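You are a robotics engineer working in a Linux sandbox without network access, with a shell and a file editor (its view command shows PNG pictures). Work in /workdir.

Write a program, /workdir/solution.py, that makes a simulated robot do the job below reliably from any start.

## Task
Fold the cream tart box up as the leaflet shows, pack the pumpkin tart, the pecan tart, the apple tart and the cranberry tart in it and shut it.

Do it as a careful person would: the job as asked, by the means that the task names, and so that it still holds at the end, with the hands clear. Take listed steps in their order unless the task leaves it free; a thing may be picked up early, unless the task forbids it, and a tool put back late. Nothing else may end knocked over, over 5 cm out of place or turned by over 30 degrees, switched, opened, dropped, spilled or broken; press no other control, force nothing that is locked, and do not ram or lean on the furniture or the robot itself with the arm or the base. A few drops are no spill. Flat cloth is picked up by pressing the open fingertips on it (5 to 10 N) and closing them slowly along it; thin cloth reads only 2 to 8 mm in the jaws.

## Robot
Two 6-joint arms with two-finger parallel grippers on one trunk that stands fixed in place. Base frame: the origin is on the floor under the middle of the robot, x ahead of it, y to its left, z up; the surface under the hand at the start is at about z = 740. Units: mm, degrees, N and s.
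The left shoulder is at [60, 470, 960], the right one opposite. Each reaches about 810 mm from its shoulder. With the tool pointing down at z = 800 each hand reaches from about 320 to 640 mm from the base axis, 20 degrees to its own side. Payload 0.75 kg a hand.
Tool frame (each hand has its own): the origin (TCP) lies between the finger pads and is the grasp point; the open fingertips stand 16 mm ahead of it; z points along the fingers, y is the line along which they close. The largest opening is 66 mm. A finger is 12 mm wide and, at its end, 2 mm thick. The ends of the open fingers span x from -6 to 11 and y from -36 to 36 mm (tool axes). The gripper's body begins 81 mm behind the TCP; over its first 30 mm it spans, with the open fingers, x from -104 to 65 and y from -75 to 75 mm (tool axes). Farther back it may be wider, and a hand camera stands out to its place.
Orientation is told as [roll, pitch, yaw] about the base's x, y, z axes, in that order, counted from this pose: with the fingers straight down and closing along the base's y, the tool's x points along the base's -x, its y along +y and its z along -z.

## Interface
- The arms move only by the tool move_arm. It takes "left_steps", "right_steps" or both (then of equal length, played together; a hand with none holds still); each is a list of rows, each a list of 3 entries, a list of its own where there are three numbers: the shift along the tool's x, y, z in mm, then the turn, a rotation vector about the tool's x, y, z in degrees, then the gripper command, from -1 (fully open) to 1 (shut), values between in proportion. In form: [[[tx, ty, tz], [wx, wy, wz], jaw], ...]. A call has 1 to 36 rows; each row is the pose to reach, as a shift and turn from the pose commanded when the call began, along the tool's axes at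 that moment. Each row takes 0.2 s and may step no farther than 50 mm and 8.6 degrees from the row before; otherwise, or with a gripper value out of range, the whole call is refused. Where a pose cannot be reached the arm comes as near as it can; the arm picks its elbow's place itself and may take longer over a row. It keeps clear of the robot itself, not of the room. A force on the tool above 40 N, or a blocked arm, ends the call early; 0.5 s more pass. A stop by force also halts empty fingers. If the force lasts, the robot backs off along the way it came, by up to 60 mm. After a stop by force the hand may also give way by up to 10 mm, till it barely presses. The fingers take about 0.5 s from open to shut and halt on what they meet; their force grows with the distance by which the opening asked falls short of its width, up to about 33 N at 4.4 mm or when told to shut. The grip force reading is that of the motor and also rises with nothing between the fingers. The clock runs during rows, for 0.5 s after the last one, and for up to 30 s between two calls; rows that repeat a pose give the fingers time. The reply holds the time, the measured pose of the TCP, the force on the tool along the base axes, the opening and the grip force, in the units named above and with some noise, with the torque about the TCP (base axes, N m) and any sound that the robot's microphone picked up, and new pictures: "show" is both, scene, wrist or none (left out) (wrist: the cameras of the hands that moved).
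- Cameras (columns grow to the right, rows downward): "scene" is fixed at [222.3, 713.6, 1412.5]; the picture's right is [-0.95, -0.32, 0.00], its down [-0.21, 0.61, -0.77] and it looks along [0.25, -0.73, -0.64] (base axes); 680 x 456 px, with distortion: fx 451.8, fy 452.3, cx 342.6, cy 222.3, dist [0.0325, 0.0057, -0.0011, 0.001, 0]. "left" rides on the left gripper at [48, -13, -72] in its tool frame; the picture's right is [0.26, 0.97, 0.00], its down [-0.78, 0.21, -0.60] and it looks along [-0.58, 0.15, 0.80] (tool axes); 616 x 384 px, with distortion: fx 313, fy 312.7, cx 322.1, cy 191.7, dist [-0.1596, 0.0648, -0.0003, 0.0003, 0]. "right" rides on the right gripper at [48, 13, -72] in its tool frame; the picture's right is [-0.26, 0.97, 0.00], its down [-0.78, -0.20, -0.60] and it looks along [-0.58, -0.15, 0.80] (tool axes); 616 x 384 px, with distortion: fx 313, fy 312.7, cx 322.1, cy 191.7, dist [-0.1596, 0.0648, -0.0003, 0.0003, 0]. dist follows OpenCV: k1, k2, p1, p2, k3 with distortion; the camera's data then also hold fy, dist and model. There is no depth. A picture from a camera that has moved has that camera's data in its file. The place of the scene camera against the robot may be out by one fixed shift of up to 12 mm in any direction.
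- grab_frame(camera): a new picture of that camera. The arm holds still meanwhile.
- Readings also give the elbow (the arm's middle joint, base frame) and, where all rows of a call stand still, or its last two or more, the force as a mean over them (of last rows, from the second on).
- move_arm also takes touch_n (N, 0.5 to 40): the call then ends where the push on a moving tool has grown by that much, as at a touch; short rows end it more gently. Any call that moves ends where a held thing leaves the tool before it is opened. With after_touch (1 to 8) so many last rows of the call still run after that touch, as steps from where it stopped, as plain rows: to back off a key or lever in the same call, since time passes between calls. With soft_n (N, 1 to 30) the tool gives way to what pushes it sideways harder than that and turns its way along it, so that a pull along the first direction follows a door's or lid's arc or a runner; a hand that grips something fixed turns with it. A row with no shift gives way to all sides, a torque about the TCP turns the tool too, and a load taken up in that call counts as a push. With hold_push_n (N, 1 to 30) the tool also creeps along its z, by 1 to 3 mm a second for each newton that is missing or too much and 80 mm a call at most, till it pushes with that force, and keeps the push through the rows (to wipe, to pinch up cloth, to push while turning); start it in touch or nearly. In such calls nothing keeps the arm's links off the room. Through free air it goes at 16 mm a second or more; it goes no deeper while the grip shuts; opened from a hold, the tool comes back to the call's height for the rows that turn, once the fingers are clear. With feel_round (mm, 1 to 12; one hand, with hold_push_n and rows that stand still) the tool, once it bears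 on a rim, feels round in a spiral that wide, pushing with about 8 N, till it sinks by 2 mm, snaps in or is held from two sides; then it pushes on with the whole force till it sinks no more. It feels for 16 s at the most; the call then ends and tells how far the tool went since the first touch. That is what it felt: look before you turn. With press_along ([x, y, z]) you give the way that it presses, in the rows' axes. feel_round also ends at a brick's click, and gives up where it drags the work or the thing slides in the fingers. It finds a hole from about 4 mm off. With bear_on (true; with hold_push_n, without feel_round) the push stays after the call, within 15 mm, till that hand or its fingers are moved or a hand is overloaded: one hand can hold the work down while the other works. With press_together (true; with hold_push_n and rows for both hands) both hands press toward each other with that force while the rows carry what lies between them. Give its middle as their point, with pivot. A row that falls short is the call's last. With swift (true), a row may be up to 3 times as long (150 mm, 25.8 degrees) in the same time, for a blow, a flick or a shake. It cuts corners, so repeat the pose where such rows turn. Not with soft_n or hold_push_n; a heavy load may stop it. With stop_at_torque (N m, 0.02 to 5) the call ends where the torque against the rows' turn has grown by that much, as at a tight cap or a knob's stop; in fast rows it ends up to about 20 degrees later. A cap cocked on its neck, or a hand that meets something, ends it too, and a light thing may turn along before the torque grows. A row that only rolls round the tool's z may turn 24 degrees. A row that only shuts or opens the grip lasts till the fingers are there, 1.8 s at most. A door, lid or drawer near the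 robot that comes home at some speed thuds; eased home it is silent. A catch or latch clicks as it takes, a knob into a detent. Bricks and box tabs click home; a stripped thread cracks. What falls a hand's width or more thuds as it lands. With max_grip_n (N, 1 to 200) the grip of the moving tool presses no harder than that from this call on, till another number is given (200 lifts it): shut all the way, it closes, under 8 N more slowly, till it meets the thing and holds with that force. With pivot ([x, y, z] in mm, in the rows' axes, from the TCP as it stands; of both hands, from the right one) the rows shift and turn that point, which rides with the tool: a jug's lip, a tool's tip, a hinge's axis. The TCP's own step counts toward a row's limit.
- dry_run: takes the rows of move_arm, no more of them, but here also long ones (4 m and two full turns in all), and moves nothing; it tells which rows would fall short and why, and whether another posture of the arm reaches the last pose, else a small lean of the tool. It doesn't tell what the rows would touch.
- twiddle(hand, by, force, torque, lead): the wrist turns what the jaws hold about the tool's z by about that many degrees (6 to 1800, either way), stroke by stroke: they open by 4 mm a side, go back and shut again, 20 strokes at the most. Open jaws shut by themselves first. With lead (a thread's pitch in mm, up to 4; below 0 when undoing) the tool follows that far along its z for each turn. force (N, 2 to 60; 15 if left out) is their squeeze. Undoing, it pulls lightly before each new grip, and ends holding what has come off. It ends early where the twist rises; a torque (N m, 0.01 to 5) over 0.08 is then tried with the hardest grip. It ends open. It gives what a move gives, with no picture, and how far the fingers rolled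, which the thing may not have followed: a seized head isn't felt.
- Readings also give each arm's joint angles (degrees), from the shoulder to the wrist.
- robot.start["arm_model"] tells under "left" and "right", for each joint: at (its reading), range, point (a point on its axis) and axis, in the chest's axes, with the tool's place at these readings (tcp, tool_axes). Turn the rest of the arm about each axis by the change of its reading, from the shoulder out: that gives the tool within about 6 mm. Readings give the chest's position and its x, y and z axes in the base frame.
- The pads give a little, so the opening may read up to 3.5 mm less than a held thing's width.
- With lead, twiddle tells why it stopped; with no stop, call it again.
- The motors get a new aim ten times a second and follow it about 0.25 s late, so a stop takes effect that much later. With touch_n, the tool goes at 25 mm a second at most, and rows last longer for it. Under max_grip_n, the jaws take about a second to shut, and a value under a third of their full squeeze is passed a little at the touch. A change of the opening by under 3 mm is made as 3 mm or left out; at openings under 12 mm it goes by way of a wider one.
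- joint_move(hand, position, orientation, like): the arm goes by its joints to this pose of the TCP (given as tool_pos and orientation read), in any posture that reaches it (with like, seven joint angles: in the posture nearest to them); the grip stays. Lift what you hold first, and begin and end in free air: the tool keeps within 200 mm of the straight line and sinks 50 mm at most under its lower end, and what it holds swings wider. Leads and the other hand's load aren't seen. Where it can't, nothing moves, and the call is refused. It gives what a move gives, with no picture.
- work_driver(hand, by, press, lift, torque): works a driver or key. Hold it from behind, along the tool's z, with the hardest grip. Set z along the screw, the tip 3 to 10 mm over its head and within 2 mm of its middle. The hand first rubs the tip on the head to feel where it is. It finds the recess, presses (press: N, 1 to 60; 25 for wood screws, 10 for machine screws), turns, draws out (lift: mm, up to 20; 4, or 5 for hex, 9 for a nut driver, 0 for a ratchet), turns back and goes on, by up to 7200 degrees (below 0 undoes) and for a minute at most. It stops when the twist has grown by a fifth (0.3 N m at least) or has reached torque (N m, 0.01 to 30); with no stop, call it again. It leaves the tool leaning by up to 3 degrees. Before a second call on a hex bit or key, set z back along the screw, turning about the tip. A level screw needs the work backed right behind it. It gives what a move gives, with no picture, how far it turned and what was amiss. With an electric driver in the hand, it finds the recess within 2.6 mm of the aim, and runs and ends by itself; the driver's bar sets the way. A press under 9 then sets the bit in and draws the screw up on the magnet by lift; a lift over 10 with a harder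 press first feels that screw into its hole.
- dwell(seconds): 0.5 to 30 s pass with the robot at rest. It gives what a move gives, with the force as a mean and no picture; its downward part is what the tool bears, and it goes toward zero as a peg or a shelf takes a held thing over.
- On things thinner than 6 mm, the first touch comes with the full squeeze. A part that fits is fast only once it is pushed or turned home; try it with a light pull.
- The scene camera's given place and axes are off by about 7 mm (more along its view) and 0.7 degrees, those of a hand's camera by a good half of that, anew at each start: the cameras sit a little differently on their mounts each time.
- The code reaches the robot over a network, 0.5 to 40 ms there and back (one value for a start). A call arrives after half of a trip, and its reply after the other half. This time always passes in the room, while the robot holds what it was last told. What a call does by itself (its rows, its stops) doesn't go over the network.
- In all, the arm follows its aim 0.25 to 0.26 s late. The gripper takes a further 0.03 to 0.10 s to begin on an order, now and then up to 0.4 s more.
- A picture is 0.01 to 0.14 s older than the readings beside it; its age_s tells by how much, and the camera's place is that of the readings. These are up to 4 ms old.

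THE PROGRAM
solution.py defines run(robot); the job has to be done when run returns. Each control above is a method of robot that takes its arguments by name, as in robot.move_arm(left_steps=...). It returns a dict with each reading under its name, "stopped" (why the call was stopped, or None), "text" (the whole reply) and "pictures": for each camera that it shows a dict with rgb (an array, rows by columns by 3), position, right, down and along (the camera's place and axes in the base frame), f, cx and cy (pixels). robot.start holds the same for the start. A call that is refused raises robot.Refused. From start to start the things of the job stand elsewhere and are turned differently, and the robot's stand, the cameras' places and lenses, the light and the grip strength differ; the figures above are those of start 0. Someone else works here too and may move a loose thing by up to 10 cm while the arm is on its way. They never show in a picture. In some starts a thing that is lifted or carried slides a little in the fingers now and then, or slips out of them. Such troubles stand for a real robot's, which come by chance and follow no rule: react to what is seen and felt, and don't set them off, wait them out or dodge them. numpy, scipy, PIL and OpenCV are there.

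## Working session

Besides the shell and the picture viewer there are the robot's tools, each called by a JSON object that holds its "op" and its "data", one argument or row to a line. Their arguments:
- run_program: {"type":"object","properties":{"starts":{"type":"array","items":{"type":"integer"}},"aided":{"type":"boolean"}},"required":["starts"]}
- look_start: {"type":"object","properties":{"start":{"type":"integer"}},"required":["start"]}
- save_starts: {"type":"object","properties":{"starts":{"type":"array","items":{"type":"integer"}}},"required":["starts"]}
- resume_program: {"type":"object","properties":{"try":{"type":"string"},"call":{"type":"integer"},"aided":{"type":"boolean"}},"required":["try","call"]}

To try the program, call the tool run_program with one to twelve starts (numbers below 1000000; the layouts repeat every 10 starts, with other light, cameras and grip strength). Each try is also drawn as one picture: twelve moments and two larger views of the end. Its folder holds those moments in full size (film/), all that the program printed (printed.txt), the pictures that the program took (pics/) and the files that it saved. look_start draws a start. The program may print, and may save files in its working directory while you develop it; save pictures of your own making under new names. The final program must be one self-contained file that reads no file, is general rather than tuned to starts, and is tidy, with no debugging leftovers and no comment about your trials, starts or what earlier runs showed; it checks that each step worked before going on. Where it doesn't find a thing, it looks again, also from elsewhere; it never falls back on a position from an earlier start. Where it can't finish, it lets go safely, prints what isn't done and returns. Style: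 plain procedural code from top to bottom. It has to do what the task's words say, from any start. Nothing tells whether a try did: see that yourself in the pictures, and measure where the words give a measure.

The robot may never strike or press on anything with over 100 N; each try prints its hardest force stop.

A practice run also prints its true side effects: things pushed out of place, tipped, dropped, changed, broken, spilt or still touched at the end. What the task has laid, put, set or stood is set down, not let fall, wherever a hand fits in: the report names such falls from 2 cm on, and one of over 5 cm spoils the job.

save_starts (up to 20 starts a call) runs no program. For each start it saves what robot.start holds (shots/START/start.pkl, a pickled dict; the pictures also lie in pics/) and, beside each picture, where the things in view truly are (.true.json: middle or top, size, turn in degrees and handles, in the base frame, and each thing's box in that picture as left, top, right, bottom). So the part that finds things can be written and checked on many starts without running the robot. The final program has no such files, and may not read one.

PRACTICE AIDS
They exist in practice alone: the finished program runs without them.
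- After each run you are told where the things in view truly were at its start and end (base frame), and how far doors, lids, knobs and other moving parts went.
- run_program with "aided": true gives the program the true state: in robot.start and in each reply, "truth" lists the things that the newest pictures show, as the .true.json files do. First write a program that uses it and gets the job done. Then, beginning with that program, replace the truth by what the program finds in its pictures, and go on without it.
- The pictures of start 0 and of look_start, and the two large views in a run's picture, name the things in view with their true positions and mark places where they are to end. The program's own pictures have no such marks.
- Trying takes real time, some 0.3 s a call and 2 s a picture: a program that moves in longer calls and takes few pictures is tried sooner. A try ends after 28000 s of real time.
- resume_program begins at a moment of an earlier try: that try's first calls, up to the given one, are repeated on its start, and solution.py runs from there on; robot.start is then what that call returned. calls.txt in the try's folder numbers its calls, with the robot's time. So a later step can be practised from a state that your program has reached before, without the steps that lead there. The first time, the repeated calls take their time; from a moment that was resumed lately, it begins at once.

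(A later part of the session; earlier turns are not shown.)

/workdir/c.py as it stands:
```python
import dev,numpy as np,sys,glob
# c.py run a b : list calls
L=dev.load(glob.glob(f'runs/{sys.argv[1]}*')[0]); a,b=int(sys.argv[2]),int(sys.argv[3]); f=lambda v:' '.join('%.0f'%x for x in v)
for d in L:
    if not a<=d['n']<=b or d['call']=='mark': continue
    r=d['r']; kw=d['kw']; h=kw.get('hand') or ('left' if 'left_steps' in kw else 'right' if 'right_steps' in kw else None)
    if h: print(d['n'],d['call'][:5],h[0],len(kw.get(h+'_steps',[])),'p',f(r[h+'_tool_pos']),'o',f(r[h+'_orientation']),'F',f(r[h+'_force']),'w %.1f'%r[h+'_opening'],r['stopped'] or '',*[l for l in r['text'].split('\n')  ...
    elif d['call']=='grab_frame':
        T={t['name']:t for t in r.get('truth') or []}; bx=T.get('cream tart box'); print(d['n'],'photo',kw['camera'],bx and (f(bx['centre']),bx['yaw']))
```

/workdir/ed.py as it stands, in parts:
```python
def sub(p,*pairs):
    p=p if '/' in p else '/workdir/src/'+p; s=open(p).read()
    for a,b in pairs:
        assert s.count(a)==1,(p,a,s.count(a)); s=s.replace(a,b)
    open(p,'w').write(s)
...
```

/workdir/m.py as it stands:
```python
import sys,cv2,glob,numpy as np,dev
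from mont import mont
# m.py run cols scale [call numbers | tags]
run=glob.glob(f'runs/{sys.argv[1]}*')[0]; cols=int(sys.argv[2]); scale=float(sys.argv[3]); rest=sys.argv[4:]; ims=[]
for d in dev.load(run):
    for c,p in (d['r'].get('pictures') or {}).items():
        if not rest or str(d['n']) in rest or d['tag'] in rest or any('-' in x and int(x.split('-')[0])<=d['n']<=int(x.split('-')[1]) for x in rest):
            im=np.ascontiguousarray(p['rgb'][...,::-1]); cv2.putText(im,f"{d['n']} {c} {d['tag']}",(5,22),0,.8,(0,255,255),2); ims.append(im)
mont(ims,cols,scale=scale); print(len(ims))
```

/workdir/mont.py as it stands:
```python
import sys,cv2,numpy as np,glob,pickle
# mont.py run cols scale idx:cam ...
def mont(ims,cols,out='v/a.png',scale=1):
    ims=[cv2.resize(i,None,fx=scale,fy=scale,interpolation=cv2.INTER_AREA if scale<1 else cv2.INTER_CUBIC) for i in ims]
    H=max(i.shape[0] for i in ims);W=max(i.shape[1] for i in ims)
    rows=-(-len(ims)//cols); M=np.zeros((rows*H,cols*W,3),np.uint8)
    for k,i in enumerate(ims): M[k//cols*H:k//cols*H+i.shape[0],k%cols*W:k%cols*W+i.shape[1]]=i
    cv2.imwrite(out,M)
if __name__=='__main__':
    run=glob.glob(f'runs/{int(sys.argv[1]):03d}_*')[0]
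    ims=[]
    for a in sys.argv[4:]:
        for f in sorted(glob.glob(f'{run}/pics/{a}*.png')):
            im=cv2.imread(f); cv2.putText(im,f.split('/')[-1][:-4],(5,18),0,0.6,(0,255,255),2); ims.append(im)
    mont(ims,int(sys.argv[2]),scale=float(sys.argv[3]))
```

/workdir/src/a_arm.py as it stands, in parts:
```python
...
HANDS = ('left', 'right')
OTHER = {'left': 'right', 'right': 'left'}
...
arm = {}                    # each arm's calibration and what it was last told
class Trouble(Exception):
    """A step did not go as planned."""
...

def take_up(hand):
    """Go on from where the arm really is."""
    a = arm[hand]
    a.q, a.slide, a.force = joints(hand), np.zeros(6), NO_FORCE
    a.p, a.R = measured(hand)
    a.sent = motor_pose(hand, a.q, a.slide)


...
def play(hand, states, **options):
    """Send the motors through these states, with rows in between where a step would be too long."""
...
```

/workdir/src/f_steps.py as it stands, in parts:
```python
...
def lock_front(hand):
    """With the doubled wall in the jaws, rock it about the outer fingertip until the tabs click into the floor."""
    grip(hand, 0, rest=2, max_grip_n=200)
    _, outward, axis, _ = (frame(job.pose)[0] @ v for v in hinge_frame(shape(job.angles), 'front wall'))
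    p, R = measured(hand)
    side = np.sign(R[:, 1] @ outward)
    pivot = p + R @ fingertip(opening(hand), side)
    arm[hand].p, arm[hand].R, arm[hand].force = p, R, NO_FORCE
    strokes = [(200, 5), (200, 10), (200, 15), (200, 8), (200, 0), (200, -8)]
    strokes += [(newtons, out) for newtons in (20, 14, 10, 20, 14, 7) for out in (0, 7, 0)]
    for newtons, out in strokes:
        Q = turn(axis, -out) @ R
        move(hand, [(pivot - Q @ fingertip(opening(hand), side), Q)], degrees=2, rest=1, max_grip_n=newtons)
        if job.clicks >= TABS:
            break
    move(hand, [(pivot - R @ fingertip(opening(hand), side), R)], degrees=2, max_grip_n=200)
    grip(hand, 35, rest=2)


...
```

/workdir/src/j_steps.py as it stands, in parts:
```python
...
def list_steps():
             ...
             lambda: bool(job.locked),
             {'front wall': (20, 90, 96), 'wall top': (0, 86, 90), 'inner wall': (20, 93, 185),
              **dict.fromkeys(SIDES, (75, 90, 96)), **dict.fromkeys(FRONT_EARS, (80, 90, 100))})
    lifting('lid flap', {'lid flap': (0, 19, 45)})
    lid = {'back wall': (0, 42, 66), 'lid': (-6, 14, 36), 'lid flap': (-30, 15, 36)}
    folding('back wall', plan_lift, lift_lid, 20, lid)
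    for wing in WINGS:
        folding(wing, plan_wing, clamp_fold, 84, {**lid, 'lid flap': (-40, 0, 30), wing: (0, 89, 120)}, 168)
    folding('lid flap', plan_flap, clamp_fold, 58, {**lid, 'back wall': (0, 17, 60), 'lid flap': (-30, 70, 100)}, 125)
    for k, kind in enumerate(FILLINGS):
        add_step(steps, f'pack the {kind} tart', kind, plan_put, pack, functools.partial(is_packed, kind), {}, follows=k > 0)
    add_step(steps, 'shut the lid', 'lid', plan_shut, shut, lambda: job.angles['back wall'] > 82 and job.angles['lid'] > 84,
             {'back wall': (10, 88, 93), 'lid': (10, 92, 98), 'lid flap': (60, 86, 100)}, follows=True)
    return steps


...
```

```bash
cd /workdir && cat > v/e1.py <<'EOF'
from ed import sub,cut
sub('a_arm.py',('''            take_up(hand)
            if 'held thing left' not in (reply['stopped'] or ''):
                raise Trouble(f'the {hand} arm was stopped: {reply["stopped"]}')
''','''            held = dict(vars(arm[OTHER[hand]]))
            for each in HANDS if reply['stopped'] else [hand]:
                take_up(each)
            if 'held thing left' not in (reply['stopped'] or ''):
                raise Trouble(f'the {hand} arm was stopped: {reply["stopped"]}')
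            if held['force'].any():
                play(OTHER[hand], [held])
'''),('''        take_up(hand)
        raise Trouble(f'the {hand} arm did not get there''','''        for each in HANDS if reply['stopped'] else [hand]:
            take_up(each)
        raise Trouble(f'the {hand} arm did not get there'''))
sub('f_steps.py',('''    strokes = [(200, 5), (200, 10), (200, 15), (200, 8), (200, 0), (200, -8)]
    strokes += [(newtons, out) for newtons in (20, 14, 10, 20, 14, 7) for out in (0, 7, 0)]
    for newtons, out in strokes:
''','''    # each change of the squeeze has the fingers close up anew
    strokes = [(33, 5), (30, 10), (33, 14), (30, 7), (33, 0), (30, -8), (20, 0), (19, 7), (20, 0), (14, 7), (13, 0), (10, 7), (9, 0)]
    for newtons, out in 2 * strokes:
'''))
sub('j_steps.py',("'lid flap': (-30, 70, 100)}, 125)","'lid flap': (-30, 72, 100)}, 138)"))
EOF
PYTHONPATH=. python v/e1.py; sed -i "s/^TRACE=.*/TRACE=()/" tail_dev.py; ./go.sh; cat src/g_pack.py src/h_shut.py src/z_run.py
```

```text
# ---------------------------------------------------------------- the tarts

# Colours over that of the table, as logarithms: green, red less green, green less blue.
FILLINGS = {'pumpkin': (0.35, 0.28, 0.56), 'pecan': (-0.08, 0.19, 0.15), 'apple': (0.87, -0.16, 0.35), 'cranberry': (-0.55, 0.65, -0.22)}
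CRUST = np.array([0.55, -0.02, 0.3])
HUE = np.array([[0, 1, 0], [1, -1, 0], [0, 1, -1.0]]).T
HUE_SPREAD = np.array([0.45, 0.07, 0.13])
RING = turn(Z, np.arange(0, 360, 10))[:, :, 0]
HALF_TART, FILLING_TOP = 10.0, 18.5
SLOTS = np.array([(x, y, 2 * CARD + HALF_TART) for y in (32, -29) for x in (31, -31)])
TART_LEANS = (0, 10, -10, 20, -20, 28, -28, 35, -35, 42, -42)


def like_colour(c, colour):
    spread = HUE_SPREAD + 0.25 * np.maximum(np.abs(colour) - 0.2, 0) * [0, 1, 1]
    return np.exp(-(((c @ HUE - colour) / spread) ** 2).sum(-1) / 2)


def like_filling(c, kind):
    """The fillings are glossy, so some white light may be added to their colours."""
    light = (WOOD * np.exp(FILLINGS[kind] @ np.linalg.inv(HUE)) / 255) ** 2.2
    return np.max([like_colour(c, np.log(255 * (light + sheen) ** (1 / 2.2) / WOOD) @ HUE) for sheen in (0, 0.015, 0.04)], 0)


def in_frame(pose, points):
    Q, t = frame(pose)
    return (points - t) @ Q


def support(place):
    """Height over the table of what lies under this place."""
    if (np.abs(in_frame(job.pose, at_height(place, 0))[:2]) < 80).all():
        return 2 * CARD
    return BOARD_TOP * (np.abs(in_frame(job.board, at_height(place, 0))[:2]) < [90, 105]).all()


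def centre_tart(views, kind, place, reach):
    """The middle of a tart near this place, by the round edge of its filling, and how well its colours fit."""
    height, walls = support(place), box_blocks()
    across = (CRUST - FILLINGS[kind]) / HUE_SPREAD ** 2
    across /= across @ (CRUST - FILLINGS[kind])

    def rings(view, places, radii):
        points = at_height(places, height + FILLING_TOP)[..., None, None, :] + np.array(radii)[:, None, None] * RING
        return pick_pixels(colours(view), project(view, camera_pose(view, state()), points))

    def shown(view):
        return in_sight(view, camera_pose(view, state()), at_height(place, height + FILLING_TOP) + 24 * RING, walls)

    for spacing in (reach / 5, reach / 15, 0.25):
        places, score = place + lattice(np.arange(-5, 6), np.arange(-5, 6))[:, :2] * spacing, np.zeros(121)
        for view in views:
            crust = np.clip((rings(view, places, (17, 18.5, 21.5, 23)) @ HUE - FILLINGS[kind]) @ across, 0, 1)
            score += ([-1, -1, 1, 1] @ crust) @ shown(view)
        place = places[score.argmax()]
    seen = np.array([shown(view) for view in views])
    fits = np.array([[like_filling(rings(view, place, (9, 12, 15)), kind).mean(0),
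                      like_colour(rings(view, place, (22, 23.5)), CRUST).max(0)] for view in views])
    fit = (fits * seen[:, None]).sum((0, 2)).min() / max(seen.sum(), 1)
    return at_height(place, height + HALF_TART), fit * (seen.any(0).mean() > 0.6)


def find_tart(views, kind):
    disc = lattice(np.arange(-33, 34, 3), np.arange(-33, 34, 3))
    radius, found = np.hypot(*disc[:, :2].T), []
    weights = 3.0 * ((radius > 6) & (radius < 18)) - ((radius > 24) & (radius < 33))
    for height in (FILLING_TOP + BOARD_TOP, FILLING_TOP + CARD):
        for pose, _ in search(views, lambda c: (2 * like_filling(c, kind) - 0.8) * not_robot(c), disc + height * Z, weights, [0]):
            found.append(centre_tart(views, kind, pose[:2], 10))
    return max(found, key=lambda f: f[1])


def view_from_above(hand, target, distances, turned):
    """A photo as steeply down on the target as the arm manages, from the side given by turned where there is a choice."""
    qs = viewpoints(hand, target, distances)
    if not len(qs):
        raise Trouble(f'the {hand} arm finds no place to look from')
    p, R = forward(hand, qs)
    sight = unit(p + R @ job.first_views[hand].place - target)
    return photo_from(hand, qs[(sight @ unit(Z + 0.3 * turn(Z, turned) @ X) - np.abs(qs - joints(hand)).max(1) / 1500).argmax()])


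def nearest_hand(point):
    return min(HANDS, key=lambda hand: np.linalg.norm(point - SHOULDER[hand]))


def look_for_tarts(kinds):
    """Find the board and these tarts, looking first where they were last seen and then farther around."""
    views = []
    for k in range(6):
        around = [job.tarts[kind] for kind in kinds if kind in job.tarts] or [at_height(job.board[:2], 22)]
        target = np.mean(around, 0) if k < 4 else on_table(-100 * Y)
        views.append(view_from_above(nearest_hand(target), target, (260, 300) if k < 2 else (340, 400), 180 + 100 * k))
        if k == 0:
            continue
        board, fit = search_board(views, job.board)
        if fit > 0.35:
            job.board = board
        found = {kind: find_tart(views, kind) for kind in kinds}
        job.tarts.update({kind: middle for kind, (middle, fit) in found.items() if fit > 0.4})
        if all(fit > 0.4 for _, fit in found.values()):
            furnish()
            return
    raise Trouble('a tart is not to be seen')


def tart_blocks(middles):
    return [block(turn(Z, a), middle, (-24, -11, -HALF_TART), (24, 11, HALF_TART)) for middle in middles for a in (0, 45, 90, 135)]


def is_packed(kind):
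    return (np.abs(in_frame(job.pose, job.tarts[kind])[:2] - [0, 1.5]) < [45, 40]).all()


def furnish():
    """Bring the list of things that the arms keep clear of up to date."""
    loose = [middle for middle in job.tarts.values() if support(middle[:2]) == 0]
    job.room = job.fixed + [board_block(job.board)] + [block(np.eye(3), middle, (-27, -27, -10), (27, 27, 14)) for middle in loose]
    job.packed = [block(np.eye(3), job.tarts[kind], (-27, -27, -10), (27, 27, 12)) for kind in job.tarts if is_packed(kind)]


def grasp_choices(box, middle, leans, width):
    """Ways to bring the fingers down on both sides of a tart."""
    choices = []
    for lean, heading in itertools.product(leans, range(0, 360, 10)):
        R = turn(Z, heading) @ turn(Y, -lean) @ DOWN
        way = [spot(middle + (1 + up) * Z - R @ [2.5, 0, 11], R, width, box) for up in (75, 35, 0)]
        choices.append(option(abs(lean) / 7, way, lean=lean, heading=heading))
    return choices


def takes(kind, box):
    """The ways in which a hand can take this tart, in the box's frame, best first and with their scores."""
    middles = {name: in_frame(job.pose, middle) for name, middle in job.tarts.items()}
    choices = grasp_choices(box, middles.pop(kind), TART_LEANS, OPEN)
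    choices = [c for c in choices if clearance(c, tart_blocks(middles.values())) > 0]
    found = []
    for hand in HANDS if choices else ():
        room, posture = reach_room(hand, choices, job.pose[None], job.fixed)
        found += [(min(2 * r, c.clear) - c.cost, hand, c, k) for c, r, k in zip(choices, room[0], posture[0]) if r > 0]
    if not found:
        raise Trouble(f'no hand reaches the {kind} tart')
    return sorted(found, key=lambda f: -f[0])


def allot_slots():
    """The tarts that are farthest away need the most lean, so they get the slots that are farthest from the arm."""
    shoulder = SHOULDER[nearest_hand(at_height(job.board[:2], 0))]
    job.slots = dict(zip(sorted(FILLINGS, key=lambda kind: -np.linalg.norm(job.tarts[kind] - shoulder)), SLOTS))


def plan_put(angles, kind, _):
    _, hand, take, _ = takes(kind, SimpleNamespace(blocks={}))[0]
    earlier = [job.slots[name] for name in itertools.takewhile(kind.__ne__, FILLINGS)]
    return task(grasp_choices(shape(angles), job.slots[kind], {take.lean, -take.lean}, 58), hands=(hand,), things=tart_blocks(earlier))


def carry_way(hand, take, put, posture, others):
    """The way from the tart's place to its slot, no higher than need be, or None if the arm cannot follow it."""
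    (p0, R0, _, _, box, _), p1 = take.way[-1], put.way[-1][0]
    blocks, way = [*box.blocks.values(), *tart_blocks(others)], []
    turned, count = (put.heading - take.heading + 180) % 360 - 180, int(np.linalg.norm(p1 - p0) / 20) + 3
    for t in np.linspace(0, 1, count):
        p, R = (p0 + t * (p1 - p0)) * [1, 1, 0], turn(Z, t * turned) @ R0
        points = np.vstack([HAND_POINTS @ R.T, finger_points(50)[::2] @ R.T, R @ [2.5, 0, 11] + 30 * RING - (HALF_TART + 1) * Z])
        height = next((z for z in range(44, 200, 4) if distance(points + p + z * Z, blocks).min() > 9), 200)
        way.append([p + height * Z, R, 0, NO_FORCE])
    heights = np.pad([p[2] for p, *_ in way], 1, 'edge')
    for k, point in enumerate(way):
        point[0][2] = heights[k:k + 3].max()
    q, room = inverse(hand, *(np.array(part) for part in list(zip(*placed(way + [put.way[-1]])))[:2]))
    return way if room[posture].min() > 2 and np.abs(np.diff(q[posture], axis=0)).max() < 30 else None


def plan_carry(kind):
    """How to take a tart and where and how to put it: the hand keeps its lean, so that the tart stays level."""
    others = [in_frame(job.pose, middle) for name, middle in job.tarts.items() if name != kind]
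    free = [slot for slot in SLOTS if all(np.linalg.norm((slot - other)[:2]) > 53 for other in others)]
    options, pairs = takes(kind, shape(job.angles)), []
    for slot in free:
        for hand in {hand for _, hand, *_ in options}:
            leans = {take.lean for _, by, take, _ in options if by == hand}
            puts = [c for c in grasp_choices(shape(job.angles), slot, leans, 58) if clearance(c, tart_blocks(others)) > 0]
            rooms = reach_room(hand, puts, job.pose[None], job.room)[0][0] if puts else []
            pairs += [(min(room, put.clear) + score - 20 * (slot != job.slots[kind]).any() - abs((put.heading - take.heading + 180) % 360 - 180) / 25, hand, take, put, posture)
                      for put, room in zip(puts, rooms) if room > 0 for score, by, take, posture in options if by == hand and take.lean == put.lean]
    for _, hand, take, put, posture in sorted(pairs, key=lambda pair: -pair[0])[:40]:
        way = carry_way(hand, take, put, posture, others)
        if way:
            return SimpleNamespace(hand=hand, posture=posture, take=take.way, way=way, put=put.way)
    raise Trouble(f'no way into the box for the {kind} tart')


def pack(kind):
    """Carry one tart from where it stands to a free slot."""
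    plan = plan_carry(kind)
    hand = plan.hand
    park(OTHER[hand])
    hover(hand, plan.take, plan.posture)
    middle, fit = centre_tart([still_photo(hand)], kind, job.tarts[kind][:2], 8)
    if fit < 0.4:
        raise Trouble(f'the {kind} tart has moved')
    correction, job.tarts[kind] = in_frame(job.pose, middle) - in_frame(job.pose, job.tarts[kind]), middle
    take = [(p + correction, *rest) for p, *rest in plan.take]
    go(hand, take[:2], step=20)
    go(hand, take[2:], step=8, rest=1)
    grip(hand, 0, rest=1, max_grip_n=4)
    try:
        held = opening(hand)
        if not 38 < held < 58:
            raise Trouble(f'the fingers missed the {kind} tart')
        for way, step in ((plan.way[:1], 12), (plan.way[1:], 25), ([(plan.put[-1][0] + 8 * Z, plan.put[-1][1], 0, NO_FORCE)], 10)):
            go(hand, way, step=step)
            if opening(hand) < held - 8:
                job.tarts[kind] = arm[hand].p
                raise Trouble(f'the {kind} tart slipped out of the fingers')
        shift(hand, -8.5 * Z, step=4, rest=1)
        job.tarts[kind] = at_height((arm[hand].p + arm[hand].R @ [2.5, 0, 11])[:2], SLOTS[0, 2])
    finally:
        grip(hand, 58, rest=2, max_grip_n=200)
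    go(hand, plan.put[-2::-1], step=12)


# ---------------------------------------------------------------- shutting the lid

def on_outside(box, name, y, off=0.0):
    R, t = box.places[name]
    return t + R @ [0, y, -CARD - off]


def shut_from_behind(angles, scale, along, roll):
    """The shut fingers push the lid up and over, and then go down to back the back wall."""
    hinge, start, way = hinge_frame(shape(angles), 'back wall'), np.array([angles['back wall'], angles['lid']]), []
    # hinge angles, the fingertips' distance from the lid's hinge, and the hand's lean
    stages = ((start - [4, 2], 185, 66), (start - [4, 2], 130, 66), ((35, 12), 130, 66), ((55, 16), 130, 66), ((72, 21), 110, 66),
              ((84, 24), 80, 66), ((89, 28), 58, 62), ((90, 38), 58, 55), ((90, 48), 60, 48), ((90, 57), 66, 42),
              ((90, 63), 74, 38), ((89, 68), 82, 35))
    for k, (bends, reach, out) in enumerate(stages):
        R = astride(hinge, 66 - (66 - out) * scale, along, 1) @ turn(Z, roll)
        now = shape(angles, zip(LID, np.maximum(bends, start) if k > 1 else bends))
        p = touching(now, 'lid', (0, 134 + min(reach, 130)), R, 0, 0) + max(0, reach - 130) * now.places['lid'][0][:, 1]
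        way.append(spot(p, R, 0, now, LID))
    wall = touching(now, 'back wall', (0, 117), R, 0, 0)
    for point in (p + [0, 20, 12], wall + [0, 20, 45], wall + 12 * Y, wall, wall + [0, 40, 10]):
        way.append(spot(point, R, 0, now, LID))
    return way


def shut_from_the_front(angles, along, flip, lean):
    """The fingers back the front wall; then they take the lid's corner, tuck the flap in and press the lid down."""
    def box(lid, flap):
        return shape(angles, zip(LID, (88, lid, flap)))

    hinge, flap, touches = hinge_frame(shape(angles), 'front wall'), min(angles['lid flap'], 88), FRONT + LID
    R = astride(hinge, 45, along, flip)
    wall = touching(box(62, flap), 'front wall', (0, -119.5), R, 0, 0)
    way = [spot(wall + by, R, 0, box(62, flap), FRONT) for by in ([0, -30, 60], -15 * Y, 0, -35 * Y, [0, -35, 70])]
    # the lid's and the flap's angles, the outer finger's place on the flap, and the fingers' gaps to flap and lid
    for lid, bend, reach, off, above in ((60, flap, 32, 10, 12), (70, flap, 32, 10, 0), (70, flap, 32, 0, 0), (71, 90, 32, 0, 0),
                                         (72, 103, 32, 0, 0), (77, 100, 28, 0, 0), (81, 95, 20, 0, 0)):
        top, front = on_outside(box(lid, bend), 'lid', 262, above), on_outside(box(lid, bend), 'lid flap', 286 + reach, off)
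        R = astride(hinge, np.degrees(np.arctan2((top - front)[2], (top - front)[1])), along, flip)
        width = min(np.linalg.norm(top - front), OPEN)
        way.append(spot((top + front) / 2 - R @ fingertip(0, 0), R, width, box(lid, bend), touches))
    R = astride(hinge, lean, along, flip)
    for lid in (81, 86, 90):
        way.append(spot(touching(box(lid, 90), 'lid', (0, 262), R, 52, -flip), R, 52, box(lid, 90), touches))
    return way + [raised(way[-1], 120)]


def plan_shut(angles, *_):
    front = [option(abs(along) / 6 + (lean - 15) / 5, shut_from_the_front(angles, along, flip, lean))
             for along, flip, lean in itertools.product(LEANS, FLIPS, (15, 28))]
    rear = [option(abs(along) / 6 + 4 * (1 - scale), shut_from_behind(angles, scale, along, roll))
            for scale, along, roll in itertools.product((1, 0.65, 0.3), LEANS, (0, 90, 180, 270))]
    plan = task(front, rear, together=((slice(0, 3), slice(0, 12, 3)), (slice(2, 7), slice(11, 12)),
                                       (slice(6, 7), slice(11, 16)), (slice(6, None), slice(15, 17))))
    plan.boxes = [shape(angles), plan.boxes[-1]]
    return plan


def shut(chosen):
    front, rear, near, far = chosen.way, chosen.help, chosen.hand, OTHER[chosen.hand]
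    hover(far, rear, chosen.help_posture)
    job.holder = far
    hover(near, front, chosen.posture)
    glance(HANDS)
    for hand in HANDS:
        grip(hand, 0)
    go(near, front[:2], step=20)
    go(near, front[2:3], step=6)
    go(far, rear[:2], step=20)
    go(far, rear[2:12], step=10, degrees=4)
    go(near, front[3:4], step=6)
    go(near, front[4:6], step=15)
    go(near, front[6:7], step=6)
    go(far, rear[12:16], step=12)
    for point in front[7:-1]:
        go(near, [point], step=5, degrees=3)
    move(near, [(None, None, None, -10 * Z)], rest=2)
    wait(3)
    go(far, rear[16:], step=12)
    move(near, [(None, None, None, NO_FORCE)])
    shift(near, 20 * Z, step=4)
    lift_off(near, 120)


# ---------------------------------------------------------------- the job

def begin(robot):
    vars(job).update(robot=robot, reply=robot.start, clicks=0, looks=0, holder=None, locked=(),
                     pose=None, angles=dict.fromkeys(PANELS, 0.0), room=[PLATFORM], fixed=[PLATFORM], edge=(X, 0),
                     packed=[], tarts={}, cache={})
    for hand in HANDS:
        arm[hand] = SimpleNamespace(offset=np.zeros(6), shift=np.zeros(3), mount=np.zeros(6), width=OPEN)
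        take_up(hand)
    job.first_views = {camera: make_view(camera, picture) for camera, picture in robot.start['pictures'].items()}


def run(robot):
    begin(robot)
    steps = list_steps()
    try:
        survey([job.first_views['scene']])
        look_for_tarts(list(FILLINGS))
        allot_slots()
        while steps:
            carry_out(steps)
            steps.pop(0)
    except (Trouble, robot.Refused) as trouble:
        print(f'Giving up: {trouble}. Not done: ' + '; '.join(step.words for step in steps) + '.')
        retreat()
    else:
        print('The box is folded, packed and shut.')
    for hand in HANDS:
        try:
            park(hand)
        except (Trouble, robot.Refused) as trouble:
            print(f'The {hand} arm stays where it is: {trouble}.')
```

{"op": "resume_program", "data": {
  "try": "075_start2",
  "call": 379,
  "aided": true
}}

```text
start 2: the program ran to its end; ended at 1316 s after 407 calls; force stops 1, the hardest at 45 N; side effects: none; picture: runs/077_start2/film.png
truly, at the start (base frame, mm): cream tart box middle [482.0, 13.0, 741.0], turned 14.0 degrees; pumpkin tart middle [403.0, -270.0, 762.0], turned -68.0 degrees; cream tart box inside top [482.0, 15.0, 743.0], turned 14.0 degrees; pecan tart middle [436.0, -350.0, 762.0], turned -28.0 degrees; apple tart middle [492.0, -234.0, 762.0], turned 12.0 degrees; cranberry tart middle [524.0, -313.0, 762.0], turned 52.0 degrees; serving board middle [464.0, -292.0, 746.0], turned -68.0 degrees; cream tart box left side middle [379.0, -14.0, 741.0], turned to -0.0 degrees (shut 90.0, open 0.0); cream tart box left back ear middle [352.0, 90.0, 741.0], turned to 0.0 degrees (shut 90.0, open 0.0); cream tart box inner wall middle [523.0, -146.0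, 741.0], turned to -0.0 degrees (shut 90.0, open 0.0); cream tart box left front ear middle [405.0, -118.0, 741.0], turned to -0.0 degrees (shut 90.0, open 0.0); cream tart box wall top middle [516.0, -119.0, 741.0], turned to -0.0 degrees (shut 90.0, open 0.0); cream tart box left lid wing middle [336.0, 195.0, 741.0], turned to 0.0 degrees (shut 90.0, open 0.0); cream tart box back wall middle [456.0, 117.0, 741.0], turned to -0.0 degrees (shut 90.0, open 0.0); cream tart box front wall middle [509.0, -91.0, 741.0], turned to -0.0 degrees (shut 90.0, open 0.0); cream tart box lid middle [430.0, 216.0, 741.0], turned to 0.0 degrees (shut 90.0, open 0.0)
truly, at the end (base frame, mm): cream tart box middle [374.0, -24.0, 741.0], turned -29.0 degrees; pumpkin tart middle [403.0, -270.0, 762.0], turned -68.0 degrees; cream tart box inside top [375.0, -23.0, 743.0], turned -29.0 degrees; pecan tart middle [436.0, -350.0, 762.0], turned -28.0 degrees; apple tart middle [492.0, -234.0, 762.0], turned 12.0 degrees; cranberry tart middle [524.0, -313.0, 762.0], turned 52.0 degrees; cream tart box left lid wing middle [397.0, 178.0, 811.0], turned to 86.4 degrees (shut 90.0, open 0.0); serving board middle [464.0, -292.0, 746.0], turned -68.0 degrees; cream tart box wall top middle [336.0, -93.0, 793.0], turned to 90.3 degrees (shut 90.0, open 0.0); cream tart box lid middle [470.0, 147.0, 793.0], turned to 21.2 degrees (shut 90.0, open 0.0); cream tart box front wall middle [335.0, -96.0, 767.0], turned to 89.4 degrees (shut 90.0, open 0.0); cream tart box inner wall middle [338.0, -89.0, 767.0], turned to 89.0 degrees (shut 90.0, open 0.0); cream tart box left back ear middle [366.0, 71.0, 767.0], turned to 88.7 degrees (shut 90.0, open 0.0); cream tart box right lid wing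 middle [535.0, 102.0, 811.0], turned to 83.7 degrees (shut 90.0, open 0.0); cream tart box right side middle [446.0, -64.0, 767.0], turned to 89.2 degrees (shut 90.0, open 0.0); cream tart box back wall middle [426.0, 69.0, 747.0], turned to 11.6 degrees (shut 90.0, open 0.0)
truly, parts that move: cream tart box left side turns from 90 (shut) to 0 (open) degrees: -0 at the start, -0 to 89.2 on the way, 89.2 at the end; cream tart box left back ear turns from 90 (shut) to 0 (open) degrees: 0 at the start, 0 to 90 on the way, 88.7 at the end; cream tart box inner wall turns from 90 (shut) to 0 (open) degrees: -0 at the start, -0 to 111.3 on the way, 89 at the end; cream tart box left front ear turns from 90 (shut) to 0 (open) degrees: -0 at the start, -0 to 93.1 on the way, 89.6 at the end; cream tart box wall top turns from 90 (shut) to 0 (open) degrees: -0 at the start, -0 to 113.4 on the way, 90.3 at the end; cream tart box left lid wing turns from 90 (shut) to 0 (open) degrees: 0 at the start, 0 to 156.5 on the way, 86.4 at the end; cream tart box back wall turns from 90 (shut) to 0 (open) degrees: -0 at the start, -1.8 to 90.5 on the way, 11.6 at the end; cream tart box front wall turns from 90 (shut) to 0 (open) degrees: -0 at the start, -0.7 to 90.5 on the way, 89.4 at the end
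```

```bash
cd /workdir && cat runs/077_start2/out.txt | cut -c1-190
```

```text
resumed /workdir/runs/075_start2/marks.pkl step9 379 off 0.30
9 fold the front wall n 379 t 639
   hand right cost 2.0 clear 18 posture 0 n 379
      hold [-0.3 -1.   0.8] FW 8 WT 113 IW 28 LS 85 n 394
   look 2 [383.3 132.8 -17.1] err [ 1.   0.8 -0.7] FW 33/31 WT 67/65 IW 15/20 LS 84/85 n 408
10 roll the inner wall in and lock it n 408 t 694
   carry [383.3 132.8 -17.1] [380. -50.   6.] n 408
   look 2 [380.9 -48.5   6.6] err [-0.2  1.4 -0. ] LFE 87/87 n 427
   hand right cost 0.0 clear 18 posture 0 n 427
      rolled [ 1.4 -1.6  0. ] FW 88 WT 78 IW 85 RS 88 n 449
      clicks 2 n 463
   look 2 [381.2 -49.    5.6] err [-0.9  2.  -0. ] FW 90/90 WT 106/80! IW 73/99! LS 92/89 LFE 85/90! RS 89/89 RFE 99/90! n 476
   OVERRIDE wall top
   OVERRIDE inner wall
11 lift the lid flap n 476 t 809
   hand left cost 0.0 clear 18 posture 0 n 476
      hold [ 0.  -6.9  0.9] WT 80 IW 99 LF 18 n 494
   look 4 [390.2 -79.9   5.9] err [-0.7  1.1 -0.7] WT 86/80 IW 93/99 LF 11/11 LFE 90/90 RFE 90/90 n 513
12 fold the back wall n 513 t 865
   hand left cost 0.0 clear 18 posture 0 n 513
      hold [-1.7 -5.7  0.5] BW 90 L 30 LF 19 n 528
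   look 2 [387.9 -84.7   6.4] err [-1.   1.3 -0.2] BW 42/41 L 12/12 LF 17/17 n 543
13 fold the left lid wing n 543 t 916
   hand left cost 0.0 clear 6 posture 0 n 543
      hold [ 0.3 -1.8  0.2] LF -38 LLW 156 n 558
   look 2 [385.5 -84.5   3.1] err [ 0.6  0.5 -0.5] LF 2/2 LLW 86/86 n 571
14 fold the right lid wing n 571 t 960
   carry [385.5 -84.5   3.1] [380. -75.   6.] n 571
   look 2 [383.1 -74.4   6.2] err [ 0.2  0.5 -0.4]  n 590
   hand left cost 0.0 clear 6 posture 0 n 590
      hold [ 0.1 -0.9 -0.5] L 7 LF -41 RLW 157 n 604
   look 2 [382.2 -73.2   5.6] err [-0.8  2.7 -1. ] LF -18/-19 RLW 87/84 n 619
15 fold the lid flap n 619 t 1036
   carry [382.2 -73.2   5.6] [380. -25. -30.] n 619
   look 4 [381.1 -25.8 -29.7] err [-0.2  2.1 -0.4] LF -20/-19 RLW 84/84 n 647
   hand left cost 6.0 clear 14 posture 0 n 647
Trying to fold the lid flap: the left arm was stopped: stopped in row 22 (left hand): the force on the tool passed its limit at 45 N (the readings are from after the stop); the commanded pos
   look 2 [369.2 -53.6 -30.3] err [0.1 0.2 0.1] BW 15/14 L 30/30 n 674
   carry [369.2 -53.6 -30.3] [380. -25. -30.] n 674
   look 2 [380.1 -26.6 -30.1] err [-1.2  1.4 -0.7]  n 694
   hand left cost 6.0 clear 14 posture 0 n 694
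      hold [-5.1 -6.5  0.7] WT 90 L 16 LF 135 n 709
   look 4 [376.3 -32.5 -29.8] err [ 0.1  1.4 -0.4] L 22/21 LF 63/61 n 732
16 pack the pumpkin tart n 732 t 1215
Trying to pack the pumpkin tart: the pumpkin tart has moved.
   tarts pumpkin [ 142.3 -200.6] err [-3.  -7.3  0. ] pecan [ 210.5 -255.3] err [-4.  -8.7  0. ] apple [ 203.5 -126.9] err [-2.2 -9.8  0. ] cranberry [ 270.8 -180. ] err [ -2.2 -10.3   0. ] 
   look 2 [376.4 -32.3 -29.9] err [ 0.1  1.6 -0.6]  n 753
Trying to pack the pumpkin tart: the pumpkin tart has moved.
   tarts pumpkin [ 142.5 -200.9] err [-3.4 -7.6  0. ] pecan [ 210.7 -254.9] err [-4.2 -8.4  0. ] apple [ 203.6 -126.7] err [-2.4 -9.8  0. ] cranberry [ 271.1 -179.7] err [ -2.4 -10.3   0. ] 
   look 4 [377.1 -33.  -29.9] err [ 0.9  1.  -0.5]  n 781
GIVING UP too many tries
calls 786 robot s 1315.9 real s 1133 cpu 125 04:35:35
```

View /workdir/runs/077_start2/film.png

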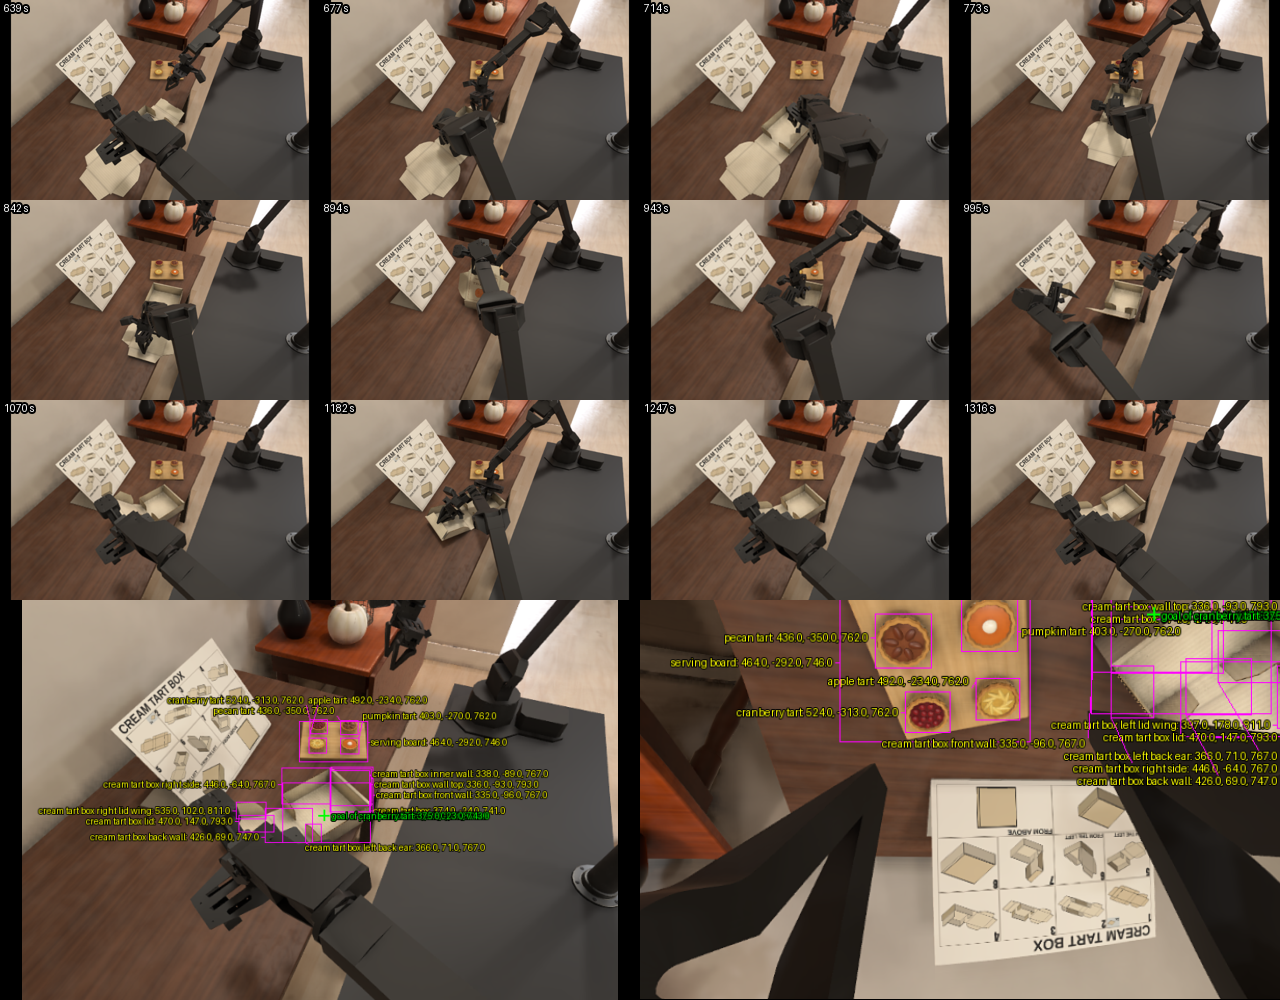

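```bash
cd /workdir && python c.py 077 488 500 | cut -c1-130;  python c.py 077 655 666 | cut -c1-130; python c.py 077 704 714 | cut -c1-130;  python c.py 077 732 740 | cut -c1-130; python m.py 077 2 1 733-737; cat t8.py | head -40
```

```text
488 move_ l 2 p 354 257 764 o 12 0 -0 F -2 1 20 w 55.9 
489 move_ l 2 p 352 261 761 o 7 0 -1 F -4 5 26 w 63.8 
490 move_ l 2 p 350 263 757 o 1 1 -1 F -4 6 26 w 64.2 
491 move_ l 1 p 350 259 757 o 0 0 -1 F -2 1 23 w 56.1 
492 move_ l 13 p 358 245 772 o 37 0 1 F -2 2 1 w 31.9 
494 photo scene ('380 -46 741', 7.0)
495 move_ l 2 p 355 248 762 o 30 1 0 F 4 -4 2 w 0.0 
496 move_ l 2 p 360 251 777 o 30 0 0 F -0 1 0 w 63.1 
497 move_ l 4 p 360 250 849 o 30 -0 1 F 1 -0 -2 w 63.6 
498 joint l 0 p 327 352 1017 o 3 -18 -32 F 3 -0 2 w 63.6 
499 joint r 0 p 324 20 896 o -6 8 87 F -4 -8 -1 w 65.6 
655 move_ r 7 p 382 -49 768 o -4 29 -98 F 3 4 20 w 0.0 
656 move_ l 1 p 520 237 932 o -57 -0 -34 F 3 0 1 w 29.9 
657 move_ l 5 p 494 194 907 o -56 -1 -34 F 7 -2 -2 w 29.9 
658 move_ l 2 p 494 194 905 o -57 -1 -34 F 8 -2 -2 w 0.0 
659 move_ l 25 p 537 223 895 o 53 3 -32 F 8 -3 2 w 0.0 stopped in row 22 (left hand): the force on the tool passed its limit at 45
660 move_ l 1 p 536 223 895 o 53 3 -32 F 6 -3 2 w 0.0 
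661 move_ l 1 p 534 221 904 o 53 3 -32 F 1 1 -2 w 0.0 
662 move_ l 2 p 520 200 919 o 52 3 -32 F -4 5 0 w 0.0 
663 move_ r 1 p 382 -52 765 o -4 29 -98 F -1 -1 0 w 0.0 
664 move_ r 1 p 382 -53 767 o -4 28 -98 F 2 1 -4 w 0.0 
665 move_ r 4 p 380 -62 879 o -5 29 -98 F 0 1 -2 w 0.0 
666 joint r 0 p 330 -329 1023 o 9 -20 21 F 3 2 -0 w 0.0 
704 move_ l 1 p 534 260 890 o -64 -0 -34 F -2 -0 0 w 29.9 
705 move_ l 5 p 508 212 868 o -64 -1 -34 F 8 -2 -3 w 29.9 
706 move_ l 2 p 508 212 869 o -64 -1 -34 F -0 -1 -0 w 2.0 
707 move_ l 25 p 499 173 828 o 72 2 -33 F -5 2 2 w 2.2 
709 photo scene ('374 -24 741', -29.0)
710 move_ l 12 p 509 206 868 o 5 2 -34 F 6 -5 -3 w 2.0 
711 move_ l 1 p 511 208 870 o 5 2 -34 F 6 -4 -1 w 25.1 
712 move_ l 2 p 511 208 920 o 5 2 -34 F -0 1 -2 w 25.1 
713 move_ r 2 p 382 -49 768 o -4 29 -98 F 1 1 -3 w 0.0 
714 move_ r 4 p 378 -49 853 o -4 29 -98 F 0 -0 -2 w 0.0 
732 photo right ('374 -24 741', -29.0)
733 joint r 0 p 400 -270 849 o -1 -6 -86 F 3 2 -2 w 65.8 
735 photo right ('374 -24 741', -29.0)
736 move_ l 1 p 326 353 1017 o 2 -18 -32 F 1 0 1 w 65.6 
737 move_ l 1 p 326 353 1023 o 2 -18 -32 F -0 -1 -3 w 65.6 
738 move_ r 1 p 400 -270 850 o -1 -6 -86 F 2 1 -2 w 65.8 
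739 move_ r 1 p 398 -271 855 o -1 -6 -86 F 0 1 -2 w 65.8 
740 joint r 0 p 410 -295 974 o 20 26 -91 F 4 1 1 w 65.8 
1
from off import *
import sys
np.set_printoptions(precision=0,suppress=True,linewidth=200)
def snap(k):
    run=glob.glob(f'runs/07[01]_start{k}')[0]; fresh(); L=dev.load(run); d=[d for d in L if d['tag']=='surveyed'][0]; dev.restore(vars(M),d); job.locked=(); job.reply=[d['r'] for d in L if 'left_tool_pos' in d['r']][-1]
if __name__=='__main__':
    snap(0); ang=dict(job.angles)
    P=lattice(np.arange(300,521,40),np.arange(-100,221,40),np.arange(-30,71,20))
    for s in fold_steps():
        t=time.time()
        try: plan=s.plan(ang,s.name)
        except Trouble as e: print(s.words,e); ang.update(s.after); continue
        t1=time.time(); sc=rate(plan,P,3); best={h:v[0].max((1,2)) for h,v in sc.items()}; b=np.max(list(best.values()),0); room=standing_room(plan.boxes,P,job.room); b[room<8]=-99
        print(f'{s.words:32}',len(plan.work),len(plan.helps),'clear %.0f'%max(c.clear for c in plan.work),'t %.1f %.1f'%(t1-t,time.time()-t1),'best %.1f'%b.max(),P[b.argmax()],[(h,int((v[room>8]>b.max()-6).sum())) for h,v in best.items()],int((b>-40).sum()),int((room>8).sum()))
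        ang.update(s.after)
```

View /workdir/v/a.png

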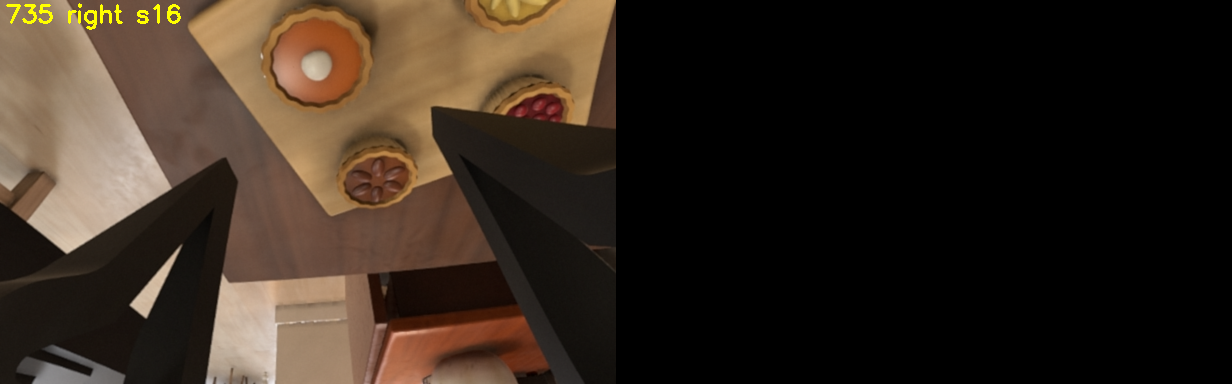

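```bash
cd /workdir && sed -n 1,150p src/c_see.py; cat off.py
```

```text
# ---------------------------------------------------------------- pictures

FINGER_OUTLINES = {
    'left': ([(0, 110), (222, 92), (224, 135), (96, 384), (0, 384)], [(414, 180), (434, 148), (616, 262), (616, 384), (450, 384)]),
    'right': ([(0, 272), (222, 147), (243, 176), (200, 384), (0, 384)], [(420, 95), (616, 113), (616, 384), (545, 384), (420, 135)])}


def make_view(camera, picture):
    """A picture with what is needed to compare it with the model. The jaws are open in all of them."""
    U, _, V = np.linalg.svd(np.column_stack([picture['right'], picture['down'], picture['along']]))
    view = SimpleNamespace(camera=camera, lens=picture, rgb=picture['rgb'].astype(np.float32), slip=np.zeros(6),
                           place=np.array(picture['position'], float), axes=U @ V)
    view.tone = cv2.GaussianBlur(view.rgb[..., 1], (0, 0), 0.7)
    fingers = np.zeros(view.tone.shape, np.uint8)
    for outline in FINGER_OUTLINES.get(camera, ()):
        cv2.fillPoly(fingers, [np.array(outline)], 1)
    view.free = cv2.dilate(fingers, np.ones((17, 17))) == 0
    balls = [arm_balls(hand, joints(hand), opening(hand)) for hand in HANDS if hand != camera]
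    view.balls = [np.concatenate(part) for part in zip(*balls)]
    if camera in HANDS:
        view.read = read_joints(camera)
        p, R = forward(camera, view.read)
        view.place, view.axes = (view.place - p) @ R, R.T @ view.axes
    return view


def photo(camera):
    return make_view(camera, job.robot.grab_frame(camera=camera)['pictures'][camera])


# One vector holds all that is fitted: the box's place, its hinges, and for each arm the joints'
# zero errors, the shoulder's shift and the camera's shift and turn on its mount.
HINGES = list(PANELS)[1:]
POSE, ANGLES = slice(0, 3), slice(3, 3 + len(HINGES))
FIXES = {hand: slice(ANGLES.stop + 15 * k, ANGLES.stop + 15 * (k + 1)) for k, hand in enumerate(HANDS)}


def state():
    pose = np.zeros(3) if job.pose is None else job.pose
    return np.r_[pose, [job.angles[name] for name in HINGES],
                 np.concatenate([np.r_[arm[hand].offset, arm[hand].shift, arm[hand].mount] for hand in HANDS])]


def adopt(x):
    job.pose, job.angles = x[POSE].copy(), dict(zip(HINGES, x[ANGLES]))


def camera_pose(view, x):
    place, axes, fix = view.place, view.axes, view.slip
    if view.camera in HANDS:
        offset, base, mount = np.split(x[FIXES[view.camera]], [6, 9])
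        p, R = forward(view.camera, view.read + offset)
        place, axes, fix = p + base + R @ place, R @ axes, fix + mount
    return place + axes @ fix[:3], axes @ spin(fix[3:])


def project(view, camera, points):
    """Pixels of these points; those behind or far beside the camera fall outside the picture."""
    local, lens = (points - camera[0]) @ camera[1], view.lens
    x, y = np.moveaxis(local[..., :2] / np.maximum(local[..., 2:], 1e-3), -1, 0)
    k1, k2, p1, p2, _ = lens['dist']
    r2 = np.minimum(x * x + y * y, 3)
    radial = 1 + k1 * r2 + k2 * r2 * r2
    return np.stack([lens['f'] * (x * radial + 2 * p1 * x * y + p2 * r2) + lens['cx'],
                     lens['fy'] * (y * radial + 2 * p2 * x * y + p1 * r2) + lens['cy']], -1)


def pick_pixels(image, pixels):
    """The image's values at these pixels, zero outside it."""
    flat = np.clip(pixels, -9, 9999).astype(np.float32).reshape(-1, 2)
    padded = np.concatenate([flat, np.zeros((1024 - len(flat) % 1024, 2), np.float32)]).reshape(-1, 1024, 2)
    values = cv2.remap(image.astype(np.float32, copy=False), padded, None, cv2.INTER_LINEAR)
    return values.reshape(-1, *image.shape[2:])[:len(flat)].reshape(pixels.shape[:-1] + image.shape[2:])


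def in_sight(view, camera, points, blocks=()):
    """Whether the points are in the picture and not behind fingers, an arm or one of the blocks."""
    pixels, rays = project(view, camera, points), points - camera[0]
    height, width = view.free.shape
    seen = (pick_pixels(view.free, pixels) > 0.99) & (np.abs(pixels - [width / 2, height / 2]) < [width / 2 - 4, height / 2 - 4]).all(-1)
    middles, radii = view.balls[0] - camera[0], view.balls[1]
    length2, along = (rays ** 2).sum(-1, keepdims=True), rays @ middles.T
    t = np.clip(along / length2, 0, 1)
    seen &= ((middles ** 2).sum(-1) - 2 * t * along + t * t * length2 > (radii + 6) ** 2).all(-1)
    for R, middle, half in [PLATFORM, *blocks]:
        start, rate = (camera[0] - middle) @ R, rays @ R + 1e-9
        near, far = (-half * np.sign(rate) - start) / rate, (half * np.sign(rate) - start) / rate
        seen &= np.maximum(near.max(-1), 0) > np.minimum(far.min(-1), 1)
    return seen


# ---------------------------------------------------------------- fitting the box's edges

def lay_edges():
    """Points along the cut edges and the creases of the flat blank."""
    rows = []

    def along(k, a, b, crease):
        length = np.linalg.norm(b - a)
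        count = int((length - 4) / 4)
        for t in (np.arange(count) + 0.5) / max(count, 1):
            rows.append((k, crease, *(a + (b - a) * (2 + t * (length - 4)) / length), *((b - a) / length)))

    for k, (name, panel) in enumerate(PANELS.items()):
        children = [p for p in PANELS.values() if p.parent == name]
        for a, b in zip(panel.outline, np.roll(panel.outline, -1, 0)):
            def on_hinge(p):
                return abs((a - p.hinge) @ p.outward) < 0.1 and abs((b - p.hinge) @ p.outward) < 0.1
            if not any(on_hinge(child) for child in children):
                along(k, a, b, on_hinge(panel))
    for x in (-45.5, 45.5):
        slot = np.array([(x - 18.5, -76.3, 0), (x - 18.5, -71.9, 0), (x + 18.5, -71.9, 0), (x + 18.5, -76.3, 0)])
        for a, b in zip(slot, np.roll(slot, -1, 0)):
            along(0, a, b, False)
    rows = np.array(rows)
    rows = rows[(rows[:, 3] > -186) | (np.abs(np.abs(rows[:, 2]) - 44) > 20)]
    return SimpleNamespace(panel=rows[:, 0].astype(int), crease=rows[:, 1] > 0, point=rows[:, 2:5], along=rows[:, 5:])


def lineage(name):
    return [name] + lineage(PANELS[name].parent) if name != 'floor' else []


EDGES = lay_edges()
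PARENTS = np.array([list(PANELS).index(panel.parent or 'floor') for panel in PANELS.values()])
CARRIES = np.array([[hinge in lineage(name) for hinge in HINGES] for name in PANELS])


def table_depth(points):
    return points @ job.edge[0] - job.edge[1]


def outline_in(view, x, without=()):
    """The edges that this view should show, each with its pixel and the way from the card across it."""
    camera, (Q, origin) = camera_pose(view, x), frame(x[POSE])
    R, t = (np.array(part) for part in zip(*folded(dict(zip(HINGES, x[ANGLES]))).values()))
    R, t, k = Q @ R, origin + t @ Q.T, EDGES.panel
    points, along = t[k] + np.einsum('nij,nj->ni', R[k], EDGES.point), np.einsum('nij,nj->ni', R[k], EDGES.along)
    normal, sight = R[k, :, 2], unit(camera[0] - points)
    out, facing = np.cross(along, normal), (normal * sight).sum(1)
    across = unit(np.cross(along, sight)) * np.sign(facing)[:, None]
    fine = np.abs(facing) > 0.15
    fine &= ~EDGES.crease | (facing * (R[PARENTS[k], :, 2] * sight).sum(1) < -0.03)
    fine &= ~CARRIES[k][:, [HINGES.index(name) for name in without]].any(1)
    points = points + CARD * np.where(EDGES.crease[:, None], across, normal * np.sign(facing)[:, None])
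    fine &= in_sight(view, camera, points, job.packed)
    k, points, across, out, sight = k[fine], points[fine], across[fine], out[fine], sight[fine]
    hidden, backed = np.zeros((2, len(k)), bool)
import numpy as np, cv2, dev, glob, pickle, time, copy
import main as M
from main import *
from mont import mont
def fresh():
    job.pose=None; job.angles=dict.fromkeys(PANELS,0.); job.room=[PLATFORM]; job.packed=[]; job.holder=None; job.cache={}; job.locked=(); job.edge=(X,0); job.fixed=[PLATFORM]
    for h in HANDS: arm[h]=SimpleNamespace(offset=np.zeros(6),shift=np.zeros(3),mount=np.zeros(6),width=OPEN)
def views_of(L,pred=lambda d:True):
    out=[]
    for d in L:
        if 'left_tool_pos' in d['r']: job.reply=d['r']
        for c,p in (d['r'].get('pictures') or {}).items():
            if pred(d): v=make_view(c,p); v.d=d; out.append(v)
    return out
def draw(v,x,without=(),k=1,label=''):
    im=cv2.resize(np.ascontiguousarray(v.rgb[...,::-1]).astype(np.uint8),None,fx=k,fy=k,interpolation=cv2.INTER_CUBIC)
    e=outline_in(v,x,without); o,c=seek_edges(v,e,2)
    for p,cl,cr in zip(e.pixels,c,e.crisp): cv2.circle(im,tuple(np.round(((p+.5)*k-.5)*8).astype(int)),int(8*(1+k/3)),((0,200,0) if cr else (255,128,0)) if cl>.5 else ((0,0,255) if cr else (255,0,255)),-1,cv2.LINE_AA,3)
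    cv2.putText(im,f"{v.d['n'] if hasattr(v,'d') else ''} {label}",(5,22),0,.7,(0,255,255),2)
    return im
def truepose(L):
    for d in L:
        for t in d['r'].get('truth') or []:
            if t['name']=='cream tart box': return np.array([*t['centre'][:2],t['yaw']],float)
def truth_of(L):
    T={}
    for d in L:
        for t in d['r'].get('truth') or []: T[t['name']]=t
    return T
```

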